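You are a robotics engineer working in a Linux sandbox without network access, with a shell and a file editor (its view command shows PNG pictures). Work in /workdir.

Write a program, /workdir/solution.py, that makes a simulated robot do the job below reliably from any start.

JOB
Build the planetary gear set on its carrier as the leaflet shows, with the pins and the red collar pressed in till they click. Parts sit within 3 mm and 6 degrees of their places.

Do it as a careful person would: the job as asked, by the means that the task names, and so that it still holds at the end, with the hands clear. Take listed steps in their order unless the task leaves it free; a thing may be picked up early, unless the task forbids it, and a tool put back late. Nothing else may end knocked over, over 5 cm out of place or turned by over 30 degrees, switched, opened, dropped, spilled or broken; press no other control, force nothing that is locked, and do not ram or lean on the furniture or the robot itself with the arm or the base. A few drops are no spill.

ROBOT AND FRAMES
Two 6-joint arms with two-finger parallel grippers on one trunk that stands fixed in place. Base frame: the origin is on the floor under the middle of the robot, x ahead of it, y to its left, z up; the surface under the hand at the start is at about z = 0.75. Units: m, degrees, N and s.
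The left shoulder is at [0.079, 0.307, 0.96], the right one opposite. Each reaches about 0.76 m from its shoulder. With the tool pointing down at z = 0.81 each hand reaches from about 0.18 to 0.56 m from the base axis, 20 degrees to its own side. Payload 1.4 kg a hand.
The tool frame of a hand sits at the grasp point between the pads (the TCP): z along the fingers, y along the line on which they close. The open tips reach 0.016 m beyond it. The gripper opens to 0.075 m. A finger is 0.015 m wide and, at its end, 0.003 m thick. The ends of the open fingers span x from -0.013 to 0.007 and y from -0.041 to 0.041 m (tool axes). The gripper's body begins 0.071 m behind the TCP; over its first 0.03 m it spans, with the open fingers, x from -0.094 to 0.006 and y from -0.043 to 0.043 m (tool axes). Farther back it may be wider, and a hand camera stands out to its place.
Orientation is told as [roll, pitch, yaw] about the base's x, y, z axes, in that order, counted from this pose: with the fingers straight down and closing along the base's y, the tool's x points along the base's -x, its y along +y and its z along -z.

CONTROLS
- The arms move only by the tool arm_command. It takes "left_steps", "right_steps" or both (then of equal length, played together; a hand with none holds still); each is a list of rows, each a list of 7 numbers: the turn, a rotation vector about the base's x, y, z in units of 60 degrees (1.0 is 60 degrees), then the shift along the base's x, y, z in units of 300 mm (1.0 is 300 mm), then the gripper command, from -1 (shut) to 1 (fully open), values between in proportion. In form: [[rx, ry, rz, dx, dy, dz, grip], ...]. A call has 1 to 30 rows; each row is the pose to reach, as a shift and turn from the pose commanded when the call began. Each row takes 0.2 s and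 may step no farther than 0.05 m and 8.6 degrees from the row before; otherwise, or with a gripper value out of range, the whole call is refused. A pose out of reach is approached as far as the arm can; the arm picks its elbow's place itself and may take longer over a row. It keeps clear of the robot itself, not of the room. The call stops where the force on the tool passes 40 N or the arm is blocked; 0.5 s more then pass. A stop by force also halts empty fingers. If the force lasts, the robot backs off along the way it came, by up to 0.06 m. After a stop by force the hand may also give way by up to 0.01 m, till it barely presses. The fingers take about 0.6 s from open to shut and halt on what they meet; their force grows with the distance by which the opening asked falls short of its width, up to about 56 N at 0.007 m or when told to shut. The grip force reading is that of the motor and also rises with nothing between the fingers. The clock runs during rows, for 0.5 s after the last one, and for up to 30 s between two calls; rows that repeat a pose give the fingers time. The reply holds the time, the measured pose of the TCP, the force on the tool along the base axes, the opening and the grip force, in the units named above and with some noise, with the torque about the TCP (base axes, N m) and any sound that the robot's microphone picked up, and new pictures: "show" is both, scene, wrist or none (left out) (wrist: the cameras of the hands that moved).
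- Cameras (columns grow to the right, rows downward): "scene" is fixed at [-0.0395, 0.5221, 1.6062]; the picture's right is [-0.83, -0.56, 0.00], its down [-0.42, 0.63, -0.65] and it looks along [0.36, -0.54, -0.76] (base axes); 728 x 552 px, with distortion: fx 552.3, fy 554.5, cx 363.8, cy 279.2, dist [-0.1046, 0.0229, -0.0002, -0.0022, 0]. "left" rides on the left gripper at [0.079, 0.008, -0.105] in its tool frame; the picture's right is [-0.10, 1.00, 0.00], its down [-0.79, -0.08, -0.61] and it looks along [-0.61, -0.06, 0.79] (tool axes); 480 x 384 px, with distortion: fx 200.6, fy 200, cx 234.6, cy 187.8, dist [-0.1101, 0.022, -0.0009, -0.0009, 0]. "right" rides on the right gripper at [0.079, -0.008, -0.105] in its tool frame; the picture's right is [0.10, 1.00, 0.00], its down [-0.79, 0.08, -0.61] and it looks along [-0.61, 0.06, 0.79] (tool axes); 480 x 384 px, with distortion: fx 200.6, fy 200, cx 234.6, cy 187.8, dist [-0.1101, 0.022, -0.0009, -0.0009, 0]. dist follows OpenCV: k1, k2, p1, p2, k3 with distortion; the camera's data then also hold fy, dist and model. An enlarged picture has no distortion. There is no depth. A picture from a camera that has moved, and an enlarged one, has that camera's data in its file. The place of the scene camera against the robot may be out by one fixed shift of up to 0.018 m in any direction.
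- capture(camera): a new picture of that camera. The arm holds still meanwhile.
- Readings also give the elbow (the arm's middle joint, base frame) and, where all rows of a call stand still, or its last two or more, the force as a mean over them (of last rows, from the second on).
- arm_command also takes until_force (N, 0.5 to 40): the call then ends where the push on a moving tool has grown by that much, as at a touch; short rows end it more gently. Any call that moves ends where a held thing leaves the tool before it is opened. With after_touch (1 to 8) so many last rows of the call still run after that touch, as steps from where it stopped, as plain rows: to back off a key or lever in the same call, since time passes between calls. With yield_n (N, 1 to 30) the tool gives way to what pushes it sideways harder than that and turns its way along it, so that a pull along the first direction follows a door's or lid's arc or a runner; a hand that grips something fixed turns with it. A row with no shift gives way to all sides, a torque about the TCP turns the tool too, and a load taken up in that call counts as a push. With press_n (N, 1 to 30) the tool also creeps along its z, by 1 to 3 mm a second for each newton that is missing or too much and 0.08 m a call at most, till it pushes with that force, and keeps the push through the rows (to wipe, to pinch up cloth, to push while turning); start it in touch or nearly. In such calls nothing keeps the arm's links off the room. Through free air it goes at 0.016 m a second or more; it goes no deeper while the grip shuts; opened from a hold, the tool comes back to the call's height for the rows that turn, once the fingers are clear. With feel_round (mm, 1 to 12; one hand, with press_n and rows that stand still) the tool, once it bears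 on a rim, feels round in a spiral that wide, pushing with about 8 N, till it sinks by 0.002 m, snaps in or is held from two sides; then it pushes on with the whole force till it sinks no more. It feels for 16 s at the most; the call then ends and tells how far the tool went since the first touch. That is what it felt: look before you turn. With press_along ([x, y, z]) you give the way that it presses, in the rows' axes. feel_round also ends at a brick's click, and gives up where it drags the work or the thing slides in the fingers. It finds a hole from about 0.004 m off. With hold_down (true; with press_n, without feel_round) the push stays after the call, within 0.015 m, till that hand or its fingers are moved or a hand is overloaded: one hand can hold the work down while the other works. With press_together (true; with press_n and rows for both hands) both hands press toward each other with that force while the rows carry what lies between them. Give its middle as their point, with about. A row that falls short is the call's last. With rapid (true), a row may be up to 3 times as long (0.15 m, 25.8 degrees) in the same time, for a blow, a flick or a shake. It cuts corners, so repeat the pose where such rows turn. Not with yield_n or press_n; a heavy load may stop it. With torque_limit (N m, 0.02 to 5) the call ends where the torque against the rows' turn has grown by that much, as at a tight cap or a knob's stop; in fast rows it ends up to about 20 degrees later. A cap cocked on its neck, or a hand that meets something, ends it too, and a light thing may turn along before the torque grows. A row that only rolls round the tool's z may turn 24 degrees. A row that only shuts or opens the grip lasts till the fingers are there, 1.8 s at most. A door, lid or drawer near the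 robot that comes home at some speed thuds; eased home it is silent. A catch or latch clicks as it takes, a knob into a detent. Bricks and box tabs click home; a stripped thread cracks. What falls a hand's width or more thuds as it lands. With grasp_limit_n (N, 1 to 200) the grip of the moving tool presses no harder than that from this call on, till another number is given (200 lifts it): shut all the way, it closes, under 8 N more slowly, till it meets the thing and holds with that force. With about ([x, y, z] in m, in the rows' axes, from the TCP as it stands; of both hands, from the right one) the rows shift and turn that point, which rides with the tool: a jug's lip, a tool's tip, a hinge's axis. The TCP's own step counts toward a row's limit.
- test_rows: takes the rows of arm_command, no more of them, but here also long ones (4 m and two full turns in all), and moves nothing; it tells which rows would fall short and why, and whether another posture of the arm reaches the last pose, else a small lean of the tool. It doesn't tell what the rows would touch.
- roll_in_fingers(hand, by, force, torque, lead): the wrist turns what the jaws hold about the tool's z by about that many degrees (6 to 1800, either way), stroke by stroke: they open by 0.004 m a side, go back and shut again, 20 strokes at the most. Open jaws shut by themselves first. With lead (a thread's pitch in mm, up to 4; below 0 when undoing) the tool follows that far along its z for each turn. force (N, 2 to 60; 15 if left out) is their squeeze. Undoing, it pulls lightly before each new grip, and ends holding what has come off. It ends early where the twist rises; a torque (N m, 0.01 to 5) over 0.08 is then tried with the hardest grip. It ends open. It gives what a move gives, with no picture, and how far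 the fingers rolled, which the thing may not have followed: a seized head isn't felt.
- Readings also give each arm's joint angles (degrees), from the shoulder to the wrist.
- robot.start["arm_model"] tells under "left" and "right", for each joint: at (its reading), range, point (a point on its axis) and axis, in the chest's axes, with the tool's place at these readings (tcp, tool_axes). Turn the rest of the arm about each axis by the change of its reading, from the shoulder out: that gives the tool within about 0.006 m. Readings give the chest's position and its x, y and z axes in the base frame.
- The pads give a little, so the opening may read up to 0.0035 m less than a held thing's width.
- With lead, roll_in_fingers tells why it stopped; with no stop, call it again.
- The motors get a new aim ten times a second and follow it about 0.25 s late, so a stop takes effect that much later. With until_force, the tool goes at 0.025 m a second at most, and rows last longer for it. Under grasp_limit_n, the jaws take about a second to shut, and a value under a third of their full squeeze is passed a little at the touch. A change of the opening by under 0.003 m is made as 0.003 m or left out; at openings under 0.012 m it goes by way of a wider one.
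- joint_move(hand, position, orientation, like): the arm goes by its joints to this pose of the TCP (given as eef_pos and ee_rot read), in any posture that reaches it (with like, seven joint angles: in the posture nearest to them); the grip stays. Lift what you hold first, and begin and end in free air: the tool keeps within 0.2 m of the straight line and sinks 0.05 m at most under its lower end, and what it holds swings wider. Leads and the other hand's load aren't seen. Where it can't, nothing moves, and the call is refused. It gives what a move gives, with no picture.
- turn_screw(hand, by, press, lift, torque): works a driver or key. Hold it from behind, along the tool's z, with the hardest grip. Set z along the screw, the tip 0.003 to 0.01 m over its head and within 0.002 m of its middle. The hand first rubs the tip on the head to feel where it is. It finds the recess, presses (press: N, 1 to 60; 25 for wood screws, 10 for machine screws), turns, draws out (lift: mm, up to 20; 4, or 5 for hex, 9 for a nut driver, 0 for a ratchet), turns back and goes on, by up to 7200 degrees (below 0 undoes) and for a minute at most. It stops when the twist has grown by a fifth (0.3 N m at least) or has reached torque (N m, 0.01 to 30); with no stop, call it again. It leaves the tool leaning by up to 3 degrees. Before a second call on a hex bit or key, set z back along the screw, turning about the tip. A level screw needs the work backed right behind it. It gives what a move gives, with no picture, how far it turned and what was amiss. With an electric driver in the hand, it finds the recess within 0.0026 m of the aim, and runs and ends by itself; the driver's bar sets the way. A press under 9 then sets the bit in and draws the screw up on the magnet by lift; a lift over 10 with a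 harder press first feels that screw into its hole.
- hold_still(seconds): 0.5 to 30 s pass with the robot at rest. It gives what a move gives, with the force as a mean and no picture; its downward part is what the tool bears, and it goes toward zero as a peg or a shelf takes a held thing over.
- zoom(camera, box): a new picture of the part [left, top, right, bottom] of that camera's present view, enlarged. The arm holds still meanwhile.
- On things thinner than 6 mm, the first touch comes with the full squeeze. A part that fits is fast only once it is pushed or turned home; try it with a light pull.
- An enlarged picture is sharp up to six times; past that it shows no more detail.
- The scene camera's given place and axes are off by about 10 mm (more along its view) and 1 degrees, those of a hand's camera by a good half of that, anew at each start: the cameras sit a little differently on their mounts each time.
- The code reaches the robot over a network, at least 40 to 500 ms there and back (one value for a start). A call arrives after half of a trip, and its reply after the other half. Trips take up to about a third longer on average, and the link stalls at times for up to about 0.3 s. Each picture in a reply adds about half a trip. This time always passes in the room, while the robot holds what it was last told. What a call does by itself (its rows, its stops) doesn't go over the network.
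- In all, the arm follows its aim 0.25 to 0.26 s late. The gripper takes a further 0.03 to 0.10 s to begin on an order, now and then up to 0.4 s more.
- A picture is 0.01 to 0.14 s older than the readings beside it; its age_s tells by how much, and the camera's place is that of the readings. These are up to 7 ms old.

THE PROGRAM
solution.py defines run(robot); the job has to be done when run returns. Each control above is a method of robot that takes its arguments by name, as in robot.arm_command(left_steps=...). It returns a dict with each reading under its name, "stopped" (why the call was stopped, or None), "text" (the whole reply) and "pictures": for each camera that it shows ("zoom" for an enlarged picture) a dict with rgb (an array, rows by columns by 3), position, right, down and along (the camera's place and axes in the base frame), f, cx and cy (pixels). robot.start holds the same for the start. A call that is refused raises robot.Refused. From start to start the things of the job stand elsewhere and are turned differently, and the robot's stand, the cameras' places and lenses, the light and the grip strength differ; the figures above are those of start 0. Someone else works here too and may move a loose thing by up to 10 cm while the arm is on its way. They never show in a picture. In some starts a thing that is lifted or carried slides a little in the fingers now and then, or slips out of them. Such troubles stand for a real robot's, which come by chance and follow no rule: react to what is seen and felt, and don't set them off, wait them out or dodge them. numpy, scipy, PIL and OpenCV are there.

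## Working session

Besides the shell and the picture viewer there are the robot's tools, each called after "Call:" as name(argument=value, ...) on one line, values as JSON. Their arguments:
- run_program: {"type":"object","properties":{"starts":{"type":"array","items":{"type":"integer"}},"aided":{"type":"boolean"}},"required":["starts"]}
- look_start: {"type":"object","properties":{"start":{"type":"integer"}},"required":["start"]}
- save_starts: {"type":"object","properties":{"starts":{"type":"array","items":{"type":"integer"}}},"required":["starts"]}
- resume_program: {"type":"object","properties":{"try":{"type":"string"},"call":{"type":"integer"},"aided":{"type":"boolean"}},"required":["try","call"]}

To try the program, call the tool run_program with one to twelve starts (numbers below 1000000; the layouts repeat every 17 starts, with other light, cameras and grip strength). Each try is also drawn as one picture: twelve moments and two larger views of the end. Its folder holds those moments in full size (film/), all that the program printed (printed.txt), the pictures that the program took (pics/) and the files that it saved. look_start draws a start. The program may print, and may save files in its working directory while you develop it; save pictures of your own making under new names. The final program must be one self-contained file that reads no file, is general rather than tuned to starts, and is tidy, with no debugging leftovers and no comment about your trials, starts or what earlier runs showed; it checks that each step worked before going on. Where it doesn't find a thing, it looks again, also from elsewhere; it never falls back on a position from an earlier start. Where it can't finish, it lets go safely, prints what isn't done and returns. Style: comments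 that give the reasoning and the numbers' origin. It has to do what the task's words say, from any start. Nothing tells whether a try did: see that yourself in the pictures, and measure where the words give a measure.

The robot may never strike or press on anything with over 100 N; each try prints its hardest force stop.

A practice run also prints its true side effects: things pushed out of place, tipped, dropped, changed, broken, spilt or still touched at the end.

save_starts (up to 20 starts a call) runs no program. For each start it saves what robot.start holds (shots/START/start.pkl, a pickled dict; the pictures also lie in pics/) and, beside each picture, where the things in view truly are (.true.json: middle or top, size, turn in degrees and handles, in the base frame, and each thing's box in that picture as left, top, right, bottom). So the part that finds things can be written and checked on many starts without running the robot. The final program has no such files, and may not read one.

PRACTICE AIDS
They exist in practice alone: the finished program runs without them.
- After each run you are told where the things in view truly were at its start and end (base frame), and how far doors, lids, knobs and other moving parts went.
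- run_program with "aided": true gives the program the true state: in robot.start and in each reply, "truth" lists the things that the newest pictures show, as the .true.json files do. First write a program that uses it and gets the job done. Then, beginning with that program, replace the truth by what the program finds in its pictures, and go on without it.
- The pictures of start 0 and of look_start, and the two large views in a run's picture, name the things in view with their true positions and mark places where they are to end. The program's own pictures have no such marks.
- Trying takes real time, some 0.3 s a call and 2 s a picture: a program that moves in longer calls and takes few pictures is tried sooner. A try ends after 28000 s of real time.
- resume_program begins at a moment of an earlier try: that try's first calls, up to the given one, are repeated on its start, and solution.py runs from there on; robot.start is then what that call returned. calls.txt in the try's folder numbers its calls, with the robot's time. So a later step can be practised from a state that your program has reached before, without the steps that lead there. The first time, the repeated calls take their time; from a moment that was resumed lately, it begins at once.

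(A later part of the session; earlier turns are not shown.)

View /workdir/v/a.png

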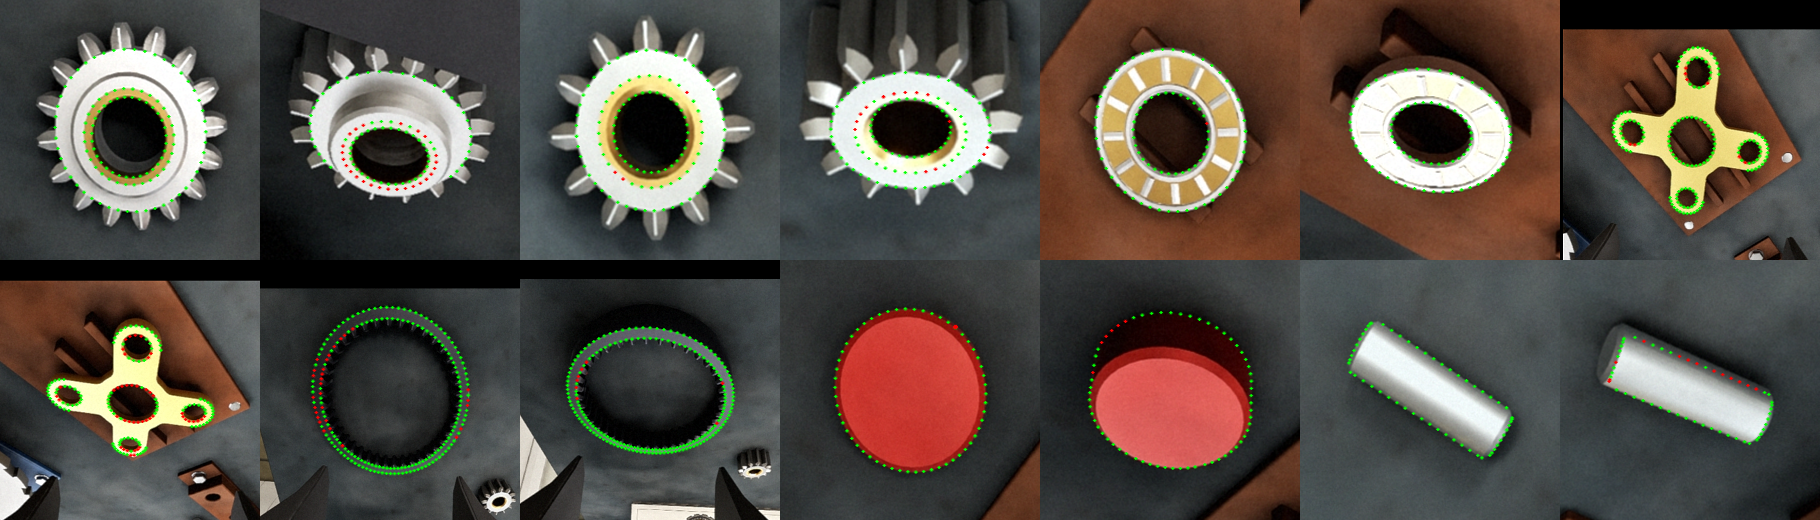

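```bash
cd /workdir; ls; wc -l src/*.py
```

```text
__pycache__
build.py
d1.py
dbg.py
det.pkl
dev.py
edge.py
fits.pkl
kin.py
lib.py
mont.py
o1.py
o2.py
o3.py
o4.py
obs.pkl
off.py
pics
plot.py
reach.py
runs
shots
solution.py
src
start0
t1.py
t2.py
t3.py
t4.py
t5.py
t6.py
t7.py
t8.py
v
  106 src/m1_geometry.py
  234 src/m2_arm.py
  243 src/m3_vision.py
  118 src/m4_parts.py
   66 src/m5_bench.py
   92 src/m6_worker.py
   95 src/m7_survey.py
  954 total
```

```bash
cd /workdir; cat src/m1_geometry.py src/m2_arm.py
```

```text
"""Builds the planetary gear set on its carrier.

Lengths are millimetres and angles radians, except where the robot is spoken to.
A pose is a 4 x 4 matrix in the base frame.
"""
import cv2
import numpy as np
from scipy import ndimage
from scipy.optimize import least_squares

DEG = np.pi / 180
X, Y, Z = np.eye(3)
TABLE = 750.0                               # height of the bench, from the task


class Trouble(Exception):
    """A step did not work out; whoever catches this looks again and retries."""


# ------------------------------------------------------------------ geometry

def norm(v):
    return np.linalg.norm(v, axis=-1)


def unit(v):
    return v / (norm(v)[..., None] + 1e-12)


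def wrap(angle, period=2 * np.pi):
    return (angle + period / 2) % period - period / 2


def heading(angle):
    """Level unit vector(s) at this bearing."""
    return np.stack([np.cos(angle), np.sin(angle), np.zeros_like(angle)], -1)


def shift(v):
    v = np.asarray(v, float)
    T = np.tile(np.eye(4), v.shape[:-1] + (1, 1))
    T[..., :3, 3] = v
    return T


def spin(axis, angle):
    """Turn(s) about the x, y or z axis (0, 1, 2)."""
    T = np.tile(np.eye(4), np.shape(angle) + (1, 1))
    i, j = (axis + 1) % 3, (axis + 2) % 3
    T[..., i, i] = T[..., j, j] = np.cos(angle)
    T[..., j, i] = np.sin(angle)
    T[..., i, j] = -np.sin(angle)
    return T


def twist(v):
    """Pose from six numbers: a shift and a rotation vector."""
    T = shift(v[:3])
    T[:3, :3] = cv2.Rodrigues(np.array(v[3:], float))[0]
    return T


def untwist(T):
    return np.r_[T[:3, 3], cv2.Rodrigues(np.ascontiguousarray(T[:3, :3]))[0].ravel()]


def inv(T):
    return np.linalg.inv(T)


def place_of(T):
    return T[..., :3, 3]


def yaw_of(T):
    return np.arctan2(T[1, 0], T[0, 0])


def tilt_of(T):
    return np.arccos(np.clip(T[2, 2], -1, 1))


def apply(T, points):
    return points @ np.swapaxes(T[..., :3, :3], -1, -2) + (
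        place_of(T) if T.ndim == 2 else place_of(T)[..., None, :])


def upright(place, yaw=0.0):
    return shift(place) @ spin(2, yaw)


def tool_pose(place, yaw, lean):
    """Fingers down, facing along yaw; a positive lean tips them forward, away from the camera."""
    return shift(place) @ spin(2, yaw) @ spin(1, np.pi - lean)


def change(A, B):
    """Shift and turn (base axes) that take pose A to pose B."""
    return np.r_[place_of(B) - place_of(A), untwist(B @ inv(A))[3:]]


def moved(T, step):
    """Pose T after a shift and a turn (base axes) about its own origin."""
    out = twist(np.r_[0, 0, 0, step[3:]]) @ T
    out[:3, 3] = place_of(T) + step[:3]
    return out


# ---------------------------------------------------------------------- arms

OPEN = 75.0                                 # widest opening of the fingers
# Stiffness of the joints in N mm per radian, from how far they yield under a known push.
STIFFNESS = np.array([75e3, 75e3, 75e3, 9.5e3, 9.5e3, 9.5e3])
# Beyond the motors, and so unseen by the readings: play in the swivel, and sag of shoulder, elbow
# and wrist (rows) as upper arm, forearm and hand (columns) stick out level. Both were measured
# by looking at things of known place from many postures.
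PLAY = 0.15 * DEG
SAG = np.array([[0.75, 0.5, 0.25], [0, 0.55, 0.25], [0, 0, 0.6]]) * DEG


def read_pose(reply, side):
    roll, pitch, yaw = np.radians(reply[side + '_ee_rot'])
    return (shift(np.array(reply[side + '_eef_pos']) * 1000) @ spin(2, yaw) @ spin(1, pitch)
            @ spin(0, roll) @ spin(1, np.pi))


def frame(origin, axes):
    """Pose from an origin in metres and three axes, which come rounded."""
    T = shift(np.array(origin) * 1000)
    u, _, v = np.linalg.svd(np.transpose(axes))
    T[:3, :3] = u @ v
    return T


def picture_pose(picture):
    return frame(picture['position'], [picture[k] for k in ('right', 'down', 'along')])


class Chain:
    """Closed-form kinematics: a swivel, three joints that pitch, a side tilt and a roll."""
    AXES = (2, 1, 1, 1, 0, 2)

    def __init__(self, start, side):
        model = start['arm_model'][side]
        used = [i for i, axis in enumerate(model['axis']) if any(axis)]
        chest = np.array(start['chest position'])
        point = (np.array(model['point'])[used] + chest) * 1000
        axis = np.array(model['axis'])[used]
        self.first_pose = tool = frame(model['tcp'] + chest, model['tool_axes'])
        wrist = point[5] + axis[5] * ((point[4] - point[5]) @ axis[5])
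        self.base = np.r_[point[0, :2], point[1, 2]]
        self.crank = norm(point[1] - self.base)
        self.upper, self.fore, self.link = norm(np.diff([*point[1:4], wrist], axis=0))
        self.offset = -apply(inv(tool), wrist)
        q = self.solve(tool)
        sign = np.sign((self.jacobian(q)[3:].T * axis).sum(1))
        travel = np.radians(np.array(model['range']) - np.array(model['at'])[:, None])[used]
        self.low, self.high = np.sort(q[:, None] + sign[:, None] * travel).T

    def frames(self, q):
        steps = (self.base, self.crank * X, self.upper * Z, self.fore * Z, self.link * Z, 0 * Z)
        out = [np.eye(4)]
        for i, (step, axis) in enumerate(zip(steps, self.AXES)):
            out.append(out[-1] @ shift(step) @ spin(axis, q[..., i]))
        return out[1:] + [out[-1] @ shift(self.offset)]

    def pose(self, q):
        return self.frames(q)[-1]

    def jacobian(self, q):
        *joints, tool = self.frames(q)
        axis = np.array([T[:3, k] for T, k in zip(joints, self.AXES)])
        lever = place_of(tool) - place_of(np.array(joints))
        return np.vstack([np.cross(axis, lever).T, axis.T])

    def solve(self, T):
        """Joint angles, elbow up; out of reach, those of the stretched arm."""
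        wrist = place_of(T) - T[..., :3, :3] @ self.offset - self.base
        swivel = np.arctan2(wrist[..., 1], wrist[..., 0])
        M = spin(2, -swivel) @ T
        pitch = np.arctan2(M[..., 0, 2], M[..., 2, 2]) % (2 * np.pi)
        out = norm(wrist[..., :2]) - self.crank - self.link * np.sin(pitch)
        up = wrist[..., 2] - self.link * np.cos(pitch)
        a, b = self.upper, self.fore
        elbow = np.arccos(np.clip((out ** 2 + up ** 2 - a * a - b * b) / (2 * a * b), -1, 1))
        shoulder = np.arctan2(out, up) - np.arctan2(b * np.sin(elbow), a + b * np.cos(elbow))
        return np.stack([swivel, shoulder, elbow, pitch - shoulder - elbow,
                         -np.arcsin(np.clip(M[..., 1, 2], -1, 1)),
                         np.arctan2(M[..., 1, 0], M[..., 1, 1])], -1)


def joint_errors(q, errors):
    out = np.zeros_like(q) + errors[:6]
    # Counted from a posture in the middle of the work, so that the offsets stay small.
    level = np.sin(np.cumsum(q[..., 1:4], -1)) - [0.4, 0.9, 0.3]
    out[..., 1:4] += level @ SAG.T * (1 + errors[15:])
    return out


class Hand:
    """One arm with its gripper and camera.

    The readings come from the motors and miss the true pose by an offset in each joint and a
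    shift of the whole arm; the camera sits a little off its nominal mount. These errors are
    measured on the carrier, and all poses that a Hand takes or gives are corrected by them.
    """

    def __init__(self, robot, side):
        self.robot, self.side = robot, side
        self.chain = Chain(robot.start, side)
        self.lens = robot.start['pictures'][side]
        self.nominal_mount = inv(self.chain.first_pose) @ picture_pose(self.lens)
        self.errors = np.zeros(18)          # 6 joints, 3 shift, 6 camera mount, 3 extra sag
        self.opening = OPEN                 # as commanded
        self.q = self.chain.solve(self.chain.first_pose)
        self.aim = self.q.copy()            # joint angles of the commanded pose
        self.take_reading(robot.start)
        self.lead = np.zeros(6)             # what the command adds to make up for friction and sag

    def note_pose(self, T):
        q = self.chain.solve(T)
        q[0] = np.clip(self.q[0], q[0] - PLAY, q[0] + PLAY)
        self.q = q

    def take_reading(self, reply):
        self.note_pose(read_pose(reply, self.side))
        self.gap = reply[self.side + '_finger_gap'] * 1000
        self.force = np.array(reply[self.side + '_ft_force'])
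        self.stopped = reply['stopped']
        self.clicked = 'click' in reply['text']

    def tool(self, q=None, errors=None):
        q = self.q if q is None else q
        errors = self.errors if errors is None else errors
        return shift(errors[6:9]) @ self.chain.pose(q + joint_errors(q, errors))

    def mount(self, errors=None):
        return moved(self.nominal_mount, (self.errors if errors is None else errors)[9:15])

    def camera(self, q=None, errors=None):
        return self.tool(q, errors) @ self.mount(errors)

    def joints(self, T):
        true = self.chain.solve(shift(-self.errors[6:9]) @ T)
        return true - joint_errors(true - joint_errors(true, self.errors), self.errors)

    def leeway(self, T):
        """Angle left to the nearest joint limit. An arm that is stretched, or whose wrist is
        over its own base, follows badly; both count as limits."""
        q = self.joints(T)
        room = np.minimum(q - self.chain.low, self.chain.high - q).min(-1)
        wrist = norm((place_of(self.chain.frames(q)[4]) - self.chain.base)[..., :2])
        return np.minimum(np.minimum(room, q[..., 2] - 16 * DEG), (wrist - 130) / 200)

    def command_for(self, q):
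        """Joint angles to command so that the soft arm comes to rest at q."""
        q = self.chain.solve(moved(self.chain.pose(q), self.lead))
        return np.clip(q, self.chain.low + 0.5 * DEG, self.chain.high - 0.5 * DEG)

    def play(self, aims, **options):
        """Commands these joint angles, one to a row, with rows filled in wherever a step would
        pass the robot's limit of 50 mm or 8.6 degrees."""
        todo = [self.aim]
        for aim in aims:
            poses = self.chain.pose(np.linspace(todo[-1], aim, 5))
            step = np.max([norm(change(A, B).reshape(2, 3)) for A, B in zip(poses, poses[1:])], 0)
            count = int(max(4 * step / [44, 7.6 * DEG])) + 1
            todo += list(np.linspace(todo[-1], aim, count + 1)[1:])
        grip = float(np.clip(2 * self.opening / OPEN - 1, -1, 1))
        for first in range(1, len(todo), 30):
            part, origin = np.array(todo[first:first + 30]), self.chain.pose(self.aim)
            steps = [change(origin, T) for T in self.chain.pose(part)]
            rows = [[*(step[3:] / (60 * DEG)).tolist(), *(step[:3] / 300).tolist(), grip]
                    for step in steps]
            self.take_reading(self.robot.arm_command(**{self.side + '_steps': rows}, **options))
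            if self.stopped:                # the robot then commands the pose it has got to
                self.aim, self.lead = self.q.copy(), np.zeros(6)
                return
            self.aim = part[-1]

    def follow(self, path, pace=1.0):
        """Runs along a path of joint angles, easing in and out so that the soft arm doesn't swing.
        At pace 1 a row averages 22 mm or 4 degrees."""
        path = np.array([self.aim] + [self.command_for(q) for q in path])
        poses = self.chain.pose(path)
        steps = np.array([norm(change(A, B).reshape(2, 3)) for A, B in zip(poses, poses[1:])])
        length = np.r_[0, np.cumsum((steps / [22, 4 * DEG]).max(1) + 1e-9)]
        count = int(length[-1] / pace) + 2
        eased = (1 - np.cos(np.pi * np.arange(1, count + 1) / count)) / 2 * length[-1]
        aims = np.transpose([np.interp(eased, length, column) for column in path.T])
        self.play([*aims, aims[-1], aims[-1]])  # two more rows let the arm come to rest

    def go(self, goal, pace=0.5):
        """Moves the tool along a straight line."""
        start = self.tool()
        step = change(start, goal)
        count = int(max(norm(step[:3]) / 10, norm(step[3:]) / (5 * DEG))) + 1
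        self.follow([self.joints(moved(start, step * (k + 1) / count)) for k in range(count)], pace)

    def correct(self, goal, axes=(1, 1, 1)):
        """Adds part of the present miss to the lead; all of it would overshoot, because friction
        lets go in jerks. The robot itself leaves turns under half a degree undone."""
        miss = change(self.tool(), goal)
        miss[:3] *= axes
        miss[3:] *= norm(miss[3:]) > 0.6 * DEG
        limit = np.r_[[30] * 3, [10 * DEG] * 3]
        self.lead = np.clip(self.lead + 0.65 * miss, -limit, limit)

    def settle(self, goal, within=0.7, tries=6):
        """Nudges the tool until the readings put it at the goal."""
        for _ in range(tries):
            miss = change(self.tool(), goal)
            if norm(miss[:3] * [1, 1, 0.6]) < within and norm(miss[3:]) < 0.9 * DEG:
                break
            self.correct(goal)
            self.go(goal)

    def push(self, goal, force, rows=4):
        """Bears down at the goal with this force (N). Just commanding a lower pose would also
        shove sideways, so each joint is bent by what it yields under the wanted force."""
        q = self.joints(goal)
        bend = self.chain.jacobian(q)[:3].T @ (-force * Z) / STIFFNESS
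        self.play(np.linspace(self.aim, self.command_for(q + bend), rows + 1)[1:])

    def grip(self, opening, force=200):
        self.opening = opening
        self.play([self.aim] * 2, grasp_limit_n=force)

    def look(self, point, radius):
        """An enlarged picture that takes in this radius round a point."""
        lens = self.lens
        seen = apply(inv(self.camera()), np.asarray(point, float))
        # Past six times, a box 64 pixels high, enlarging shows no more.
        half = np.array([1.25, 1]) * np.clip(lens['f'] * radius / max(seen[2], 1), 32, 190)
        size = np.array(lens['rgb'].shape[1::-1])
        middle = np.clip(project(lens, seen), half, size - half)
        box = [int(round(v)) for v in (*(middle - half), *(middle + half))]
        picture = self.robot.zoom(camera=self.side, box=box)['pictures']['zoom']
        self.note_pose(picture_pose(picture) @ inv(self.nominal_mount))
        return View(picture, self, point)
```

```bash
cd /workdir; cat src/m3_vision.py src/m4_parts.py
```

```text
# -------------------------------------------------------------------- vision
#
# A thing is known by its edges. Each row of an edge table holds a point, the edge's direction
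# there, the way from its inner to its outer side, and the mix of red, green and blue in which the
# inner side is the brighter one (all zero where that depends on the background).

LIGHT = np.array([1, 1, 1]) / 3
WARM = np.array([0.7, 0.3, -1.0])           # brass and yellow against steel
RED = np.array([1.0, -0.8, -0.2])
EITHER = np.zeros(3)


def project(lens, seen):
    """Pixels of points given in the camera's axes."""
    depth = np.maximum(seen[..., 2], 1.0)
    x, y = seen[..., 0] / depth, seen[..., 1] / depth
    if lens.get('dist') is not None:
        k1, k2, p1, p2, k3 = lens['dist']
        r = np.minimum(x * x + y * y, 4)    # the polynomial means nothing outside the picture
        gain = 1 + r * (k1 + r * (k2 + r * k3))
        x, y = (x * gain + 2 * p1 * x * y + p2 * (r + 2 * x * x),
                y * gain + p1 * (r + 2 * y * y) + 2 * p2 * x * y)
    return np.stack([lens['f'] * x + lens['cx'], lens.get('fy', lens['f']) * y + lens['cy']], -1)


class View:
    """A picture of a hand's camera. Its pose follows that hand's present calibration."""

    def __init__(self, picture, hand, target):
        self.lens, self.hand, self.target = picture, hand, target
        self.q, self.gap = hand.q.copy(), hand.gap
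        self.rgb = cv2.GaussianBlur(picture['rgb'].astype(np.float32), (0, 0), 0.7)
        self.refresh()

    def refresh(self):
        self.tool = self.hand.tool(self.q)
        self.pose = self.hand.camera(self.q)
        self.eye, self.to_camera = place_of(self.pose), inv(self.pose)

    def pixels(self, points):
        return project(self.lens, apply(self.to_camera, points))

    def inside(self, pixels, border=3):
        size = np.array(self.rgb.shape[1::-1])
        return ((pixels >= border) & (pixels < size - border)).all(-1)

    def behind_fingers(self, points, margin=0.5):
        """Which points a finger hides. Each is a wedge, bounded by five planes in tool axes."""
        points, eye = apply(inv(self.tool), points), place_of(self.hand.mount())
        hidden = False
        for side in (-1, 1):
            normals = np.array([X, Z, [-1, 0, 1.1], -side * Y, [0, side, 0.28]])
            offsets = np.array([6.5, 16, 24, -self.gap / 2, self.gap / 2 + 7.5]) + margin
            slack, rate = offsets - points @ normals.T, (eye - points) @ normals.T
            hit = slack / np.where(abs(rate) < 1e-9, 1e-9, rate)
            enter = np.where(rate < 0, hit, 0).max(-1).clip(0)
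            hidden = hidden | (enter < np.where(rate >= 0, hit, 1).min(-1).clip(max=1))
        return hidden

    def sample(self, pixels):
        grid = pixels.astype(np.float32).reshape(len(pixels), -1, 2)
        colours = cv2.remap(self.rgb, grid, None, cv2.INTER_LINEAR, borderMode=cv2.BORDER_REPLICATE)
        return colours.reshape(pixels.shape[:-1] + (3,))


def edge_rows(points, along, outward, colour):
    return np.hstack([np.broadcast_to(part, points.shape)
                      for part in (points, along, outward, colour)])


def arc(radius, z, count, colour, centre=(0, 0), span=(0, 2 * np.pi)):
    angle = span[0] + (np.arange(count) + 0.5) / count * (span[1] - span[0])
    return edge_rows(radius * heading(angle) + [centre[0], centre[1], z],
                     heading(angle + np.pi / 2), heading(angle), colour)


def segment(a, b, count, outward, colour):
    a, b = np.array(a, float), np.array(b, float)
    share = (np.arange(count)[:, None] + 0.5) / count
    return edge_rows(a + share * (b - a), unit(b - a), outward, colour)


def flanks(radius, low, high, count, eye, colour):
    """The two outlines of a cylinder round the z axis."""
    bearing = np.arctan2(eye[1], eye[0])
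    half = np.arccos(min(1, radius / max(norm(eye[:2]), 1e-6)))
    return np.vstack([segment(radius * out + low * Z, radius * out + high * Z, count, out, colour)
                      for out in heading(bearing + np.array([-half, half]))])


def bore(radius, top, chamfer, count, eye, centre=(0, 0)):
    """The dark mouth of a bore: the foot of its chamfer where that shows, else the rim."""
    foot = arc(radius, top - chamfer, count, -LIGHT, centre)
    shows = ((Z - foot[:, 6:9]) * (eye - foot[:, :3])).sum(1) > 0
    return np.where(shows[:, None], foot, arc(radius + chamfer, top, count, -LIGHT, centre))


def silhouette(profile, count, eye, colour):
    """Outline of a turned, convex body; profile lists its (radius, z) corners from the bottom up.
    A corner is on the outline where one face beside it is turned to the eye and the other not."""
    faces = unit(np.diff([(0, profile[0][1]), *profile, (0, profile[-1][1])], axis=0))
    parts = []
    for k, (radius, z) in enumerate(profile):
        rim = arc(radius, z, count, colour)
        below, above = (rim[:, 6:9] * dz - Z * dr for dr, dz in faces[k:k + 2])
        ray = eye - rim[:, :3]
        rim[:, 6:9] = unit(below + above)
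        parts.append(rim[(below * ray).sum(1) * (above * ray).sum(1) < 0])
        if k and profile[k - 1][0] == radius:
            low = profile[k - 1][1]
            parts.append(flanks(radius, low, z, int((z - low) / 2), eye, colour))
    return np.vstack(parts)


def behind_cylinder(points, eye, radius, low, high):
    """Which points a cylinder round the z axis hides from the eye."""
    ray = eye - points
    ends = np.sort((np.array([low, high]) - points[..., 2:]) / (ray[..., 2:] + 1e-9)).clip(0, 1)
    nearest = -(points * ray)[..., :2].sum(-1) / (norm(ray[..., :2]) ** 2 + 1e-9)
    nearest = nearest.clip(ends[..., 0], ends[..., 1])[..., None]
    return (ends[..., 1] > ends[..., 0]) & (norm((points + nearest * ray)[..., :2]) < radius)


def trace(view, edges, pose, reach):
    """Looks across each edge for the nearest clear step in the picture.
    Gives the pixels found, the edges' normals there and the steps' strength from 0 to 1."""
    pixel = view.pixels(apply(pose, edges[:, :3]))
    along = unit(view.pixels(apply(pose, edges[:, :3] + 0.1 * edges[:, 3:6])) - pixel)
    outward = view.pixels(apply(pose, edges[:, :3] + 0.1 * edges[:, 6:9])) - pixel
    normal = along[:, ::-1] * [1, -1]
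    normal *= np.where((normal * outward).sum(1) < 0, -1, 1)[:, None]
    offsets = np.arange(-reach - 1, reach + 1.01, 0.5)
    across = pixel[:, None] + offsets[:, None] * normal[:, None]
    profile = sum(view.sample(across + k * along[:, None]) for k in (-1, 0, 1)) / 3
    steps, offsets = profile[:, :-2] - profile[:, 2:], offsets[1:-1]
    step = np.where(edges[:, 9:].any(1)[:, None], (steps * edges[:, None, 9:]).sum(2),
                    norm(steps) / np.sqrt(3))
    peak = (step[:, 1:-1] >= step[:, :-2]) & (step[:, 1:-1] > step[:, 2:])
    merit = peak * np.sqrt(step[:, 1:-1].clip(0)) * np.exp(-(offsets[1:-1] / reach) ** 2 / 1.3)
    best, row = merit.argmax(1) + 1, np.arange(len(edges))
    a, b, c = step[row, best - 1], step[row, best], step[row, best + 1]
    offset = offsets[best] + 0.25 * (a - c) / np.minimum(a - 2 * b + c, -1e-6)
    # Steps under 2 grey levels a pixel are grain; from 10 on they count in full.
    strength = np.where(merit.max(1) > 0, ((b - 2) / 8).clip(0, 1), 0)
    return pixel + offset[:, None] * normal, normal, strength


class Fit:
    """A pose found in a picture. support is the share of the visible edges that agree with it."""

    def __init__(self, view, pose, edges, agree, information):
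        self.view, self.pose, self.edges, self.information = view, pose, edges, information
        self.agree = agree
        self.seen = view.to_camera @ pose   # which a later calibration leaves unchanged
        self.support = agree.sum() / max(len(agree), 12)


def refine(view, outline, pose, doubt, prior=None, reaches=(6, 4, 3, 2, 2)):
    """Moves a pose until the edges that outline(pose) gives lie on the picture's.
    doubt holds how far the prior pose may be off: three shifts and three turns, base axes."""
    prior = pose if prior is None else prior
    belief = np.diag(1 / np.asarray(doubt, float) ** 2)
    edges, agree, information = np.zeros((0, 12)), np.zeros(0), belief
    for reach in reaches:
        edges = outline(pose)
        edges = edges[view.inside(view.pixels(apply(pose, edges[:, :3])))]
        if len(edges) < 6:
            return Fit(view, pose, edges, np.zeros(len(edges)), belief)
        found, normal, strength = trace(view, edges, pose, reach)
        for _ in range(3):
            points = apply(pose, edges[:, :3])
            pixel = view.pixels(points)
            miss = ((found - pixel) * normal).sum(1)
            slope = np.stack([((view.pixels(points + 0.01 * e) - pixel) * normal).sum(1) / 0.01
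                              for e in (X, Y, Z)], 1)
            slope = np.c_[slope, np.cross(points - place_of(pose), slope)]
            # Neighbouring points err alike, so each counts as good to one pixel only.
            weight = strength / (1 + (miss / (0.25 * reach)) ** 2)
            information = (slope.T * weight) @ slope
            pull = (slope.T * weight) @ miss + belief @ change(pose, prior)
            pose = moved(pose, np.linalg.solve(information + belief, pull))
        agree = strength * (abs(miss) < max(1, 0.3 * norm(slope[:, :3]).max()))
    return Fit(view, pose, edges, agree, information)


def search(view, outline, poses, reach, level=False, count=1):
    """Slides the edges of each pose up to reach across the picture, in a level plane or in one
    that faces the camera. Gives the best places as (score from 0 to 1, pose)."""
    tables = [outline(pose) for pose in poses]
    if min(map(len, tables)) < 6:
        return []
    middle = apply(poses[0], tables[0][:, :3]).mean(0)
    normal = Z if level else unit(view.eye - middle)
    first = X if level else unit(np.cross(view.pose[:3, 1], normal))
    axes = np.array([first, np.cross(normal, first)])
    cell = max(0.4, reach / 190)

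    def flatten(points):
        ray = points - view.eye
        onto = view.eye + ray * ((middle - view.eye) @ normal / (ray @ normal))[:, None]
        return (onto - middle) @ axes.T / cell

    half = int(max(abs(flatten(apply(T, E[:, :3]))).max() for T, E in zip(poses, tables))) + 2
    span = int(reach / cell)
    ticks = np.arange(-span - half, span + half + 1) * cell
    pixels = view.pixels(middle + np.stack(np.meshgrid(ticks, ticks), -1) @ axes)
    patch = cv2.GaussianBlur(view.sample(pixels), (0, 0), 1.3)
    seen = view.inside(pixels)[..., None]
    fields, scores = {}, []
    for pose, edges in zip(poses, tables):
        spot = flatten(apply(pose, edges[:, :3]))
        across = unit(flatten(apply(pose, edges[:, :3] + 0.1 * edges[:, 3:6])) - spot)[:, ::-1]
        across *= [1, -1]
        outward = flatten(apply(pose, edges[:, :3] + 0.1 * edges[:, 6:9])) - spot
        across *= -np.sign((across * outward).sum(1))[:, None]
        score = 0
        for colour in np.unique(edges[:, 9:], axis=0):
            signed, rows = colour.any(), (edges[:, 9:] == colour).all(1)
            if tuple(colour) not in fields:
                grey = patch @ (colour if signed else LIGHT).astype(np.float32)
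                slope = np.dstack([cv2.Sobel(grey, -1, 1, 0), cv2.Sobel(grey, -1, 0, 1)])
                slope *= seen / (norm(slope)[..., None] + 16)   # strong and faint edges count alike
                fields[tuple(colour)] = slope if signed else doubled(slope)
            kernel = np.zeros((2 * half + 1, 2 * half + 1, 2), np.float32)
            column, row = (spot[rows].round().astype(int) + half).T
            np.add.at(kernel, (row, column), across[rows] if signed else doubled(across[rows]))
            score = score + cv2.matchTemplate(fields[tuple(colour)], kernel, cv2.TM_CCORR)
        scores.append(score / len(edges))
    best, which, found = np.max(scores, 0), np.argmax(scores, 0), []
    for _ in range(count):
        row, column = np.unravel_index(best.argmax(), best.shape)
        offset = (np.array([column, row]) - span) * cell @ axes
        found.append((best[row, column], shift(offset) @ poses[which[row, column]]))
        cv2.circle(best, (int(column), int(row)), int(min(reach / 4, 12) / cell), -1.0, -1)
    return found


def doubled(v):
    """Vectors at twice their angle, which makes opposite slopes the same."""
    x, y = v[..., 0], v[..., 1]
    return np.stack([x * x - y * y, 2 * x * y], -1) / (norm(v)[..., None] + 1e-6)


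# --------------------------------------------------------------------- parts
#
# Sizes are those of the set, measured in enlarged pictures. The gears have module 2.5, with 12,
# 16 and 40 teeth. A part's frame has z along its axis and its origin in the lower face; that of
# the carrier lies in the top of the disc.

DISC = 32.0                                 # top of the carrier's disc above the bench
ORBIT = 35.0                                # from the post to each pin: half of 2.5 * (12 + 16)
HOLES = ORBIT * heading(np.arange(4) * np.pi / 2)


class Shape:
    """solids are the cylinders (radius, from z, to z) that enclose the part."""

    def __init__(self, name, edges, *solids):
        self.name, self.edges, self.solids = name, edges, solids
        self.radius, self.height = solids[0][0], solids[-1][2]


def carrier_edges(eye):
    notch, parts = 4.47 * DEG, []
    for angle in np.arange(16) * np.pi / 8:
        land = (angle + notch + 0.01, angle + np.pi / 8 - notch - 0.01)
        parts += [arc(63.6, 0, 5, LIGHT, span=land),
                  arc(60, 0, 3, LIGHT, span=(angle - notch + 0.015, angle + notch - 0.015))]
        for side in (-1, 1):
            out = heading(angle + side * notch)
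            parts.append(segment(60.6 * out, 63 * out, 2, side * np.cross(out, Z), LIGHT))
    flat = np.vstack(parts + [arc(7, 0, 20, -LIGHT, hole) for hole in HOLES])
    return np.vstack([flat[~behind_cylinder(flat[:, :3], eye, 9, 0.5, 36)],
                      arc(4.8, 35.1, 24, LIGHT), flanks(8, 3, 22, 10, eye, EITHER),
                      flanks(6, 28, 33, 3, eye, EITHER)])


def pin_edges(eye):
    return silhouette([(5.2, 0), (6, 0.8), (6, 35.2), (5.2, 36)], 24, eye, LIGHT)


def bearing_edges(eye):
    return np.vstack([arc(16.3, 4, 48, LIGHT), arc(8.5, 4, 28, -LIGHT)])


def sun_edges(eye):
    root = arc(16.6, 16, 48, LIGHT)
    return np.vstack([root[~behind_cylinder(root[:, :3], eye, 13, 16.1, 22)],
                      arc(9.7, 22, 32, WARM)])


def pinion_edges(eye):
    return np.vstack([arc(11.6, 20, 48, LIGHT), arc(8.1, 20, 32, WARM)])


def ring_edges(eye):
    return np.vstack([arc(59, 20, 100, EITHER), arc(53.1, 20, 100, -LIGHT)])


def star_edges(eye):
    parts = [arc(12.9, 5, 32, -LIGHT)]
    for k, hole in enumerate(HOLES):
        angle = k * np.pi / 2
        parts += [arc(6.5, 5, 16, -LIGHT, hole),
                  arc(11, 5, 14, LIGHT, hole, (angle - np.pi / 2, angle + np.pi / 2))]
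    return np.vstack(parts)


def collar_edges(eye):
    return silhouette([(16.5, 0), (18, 1.5), (18, 10.5), (16.5, 12)], 56, eye, RED)


CARRIER = Shape('carrier', carrier_edges, (64, -DISC, 0), (8, 0, 26), (6, 26, 35))
PIN = Shape('pin', pin_edges, (6, 0, 36))
BEARING = Shape('bearing', bearing_edges, (16.5, 0, 4))
SUN = Shape('centre gear', sun_edges, (22, 0, 16), (12.4, 16, 22))
PINION = Shape('pinion', pinion_edges, (16.5, 0, 20))
RING = Shape('ring gear', ring_edges, (59, 0, 20))
STAR = Shape('star plate', star_edges, (46, 0, 5))
COLLAR = Shape('collar', collar_edges, (18, 0, 12))


class Part:
    def __init__(self, shape, pose):
        self.shape, self.pose = shape, pose
        self.seated = False

    @property
    def middle(self):
        return apply(self.pose, self.shape.height / 2 * Z)

    def rims(self):
        """For each solid, points round its two ends."""
        return [apply(self.pose, np.vstack([arc(radius, z, 24, EITHER)[:, :3] for z in ends]))
                for radius, *ends in self.shape.solids]

    def hides(self, points, eye):
        back = inv(self.pose)
        points, eye = apply(back, points), apply(back, eye)
        return np.any([behind_cylinder(points, eye, radius + 0.6, low + 0.5, high - 0.5)
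                       for radius, low, high in self.shape.solids], 0)


def hand_hull(opening, camera):
    """Points on the outside of a hand, in tool axes: fingers, body, wrist and camera."""
    depth = np.r_[16:-9:-6, -16:-72:-11]
    stations = [-71, -39, -24, -4, 16]
    back = np.interp(depth, stations, [-94, -75, -50, -26, -6])
    thick = np.interp(depth, stations, [20, 20, 14, 7, 3])
    points = [(x, side * (opening / 2 + y), z)
              for z, x_back, y_out in zip(depth, back, thick)
              for x in np.linspace(x_back, 6, int((6 - x_back) / (7 if z > -9 else 14)) + 2)
              for y in (0, y_out * (1 if x > -30 else 0.4)) for side in (-1, 1)]
    points += [(x, y, z) for x in np.linspace(-94, 6, 6) for y in np.linspace(-48, 48, 6)
               for z in (-71, -101)]
    points += [(-44 + 45 * np.cos(a), 45 * np.sin(a), z)
               for a in np.arange(8) * np.pi / 4 for z in (-135, -175, -215, -255)]
    cube = np.stack(np.meshgrid(*[[-14, 0, 14]] * 3), -1).reshape(-1, 3)
    return np.vstack([points, apply(camera, cube - 8 * Z)])
```

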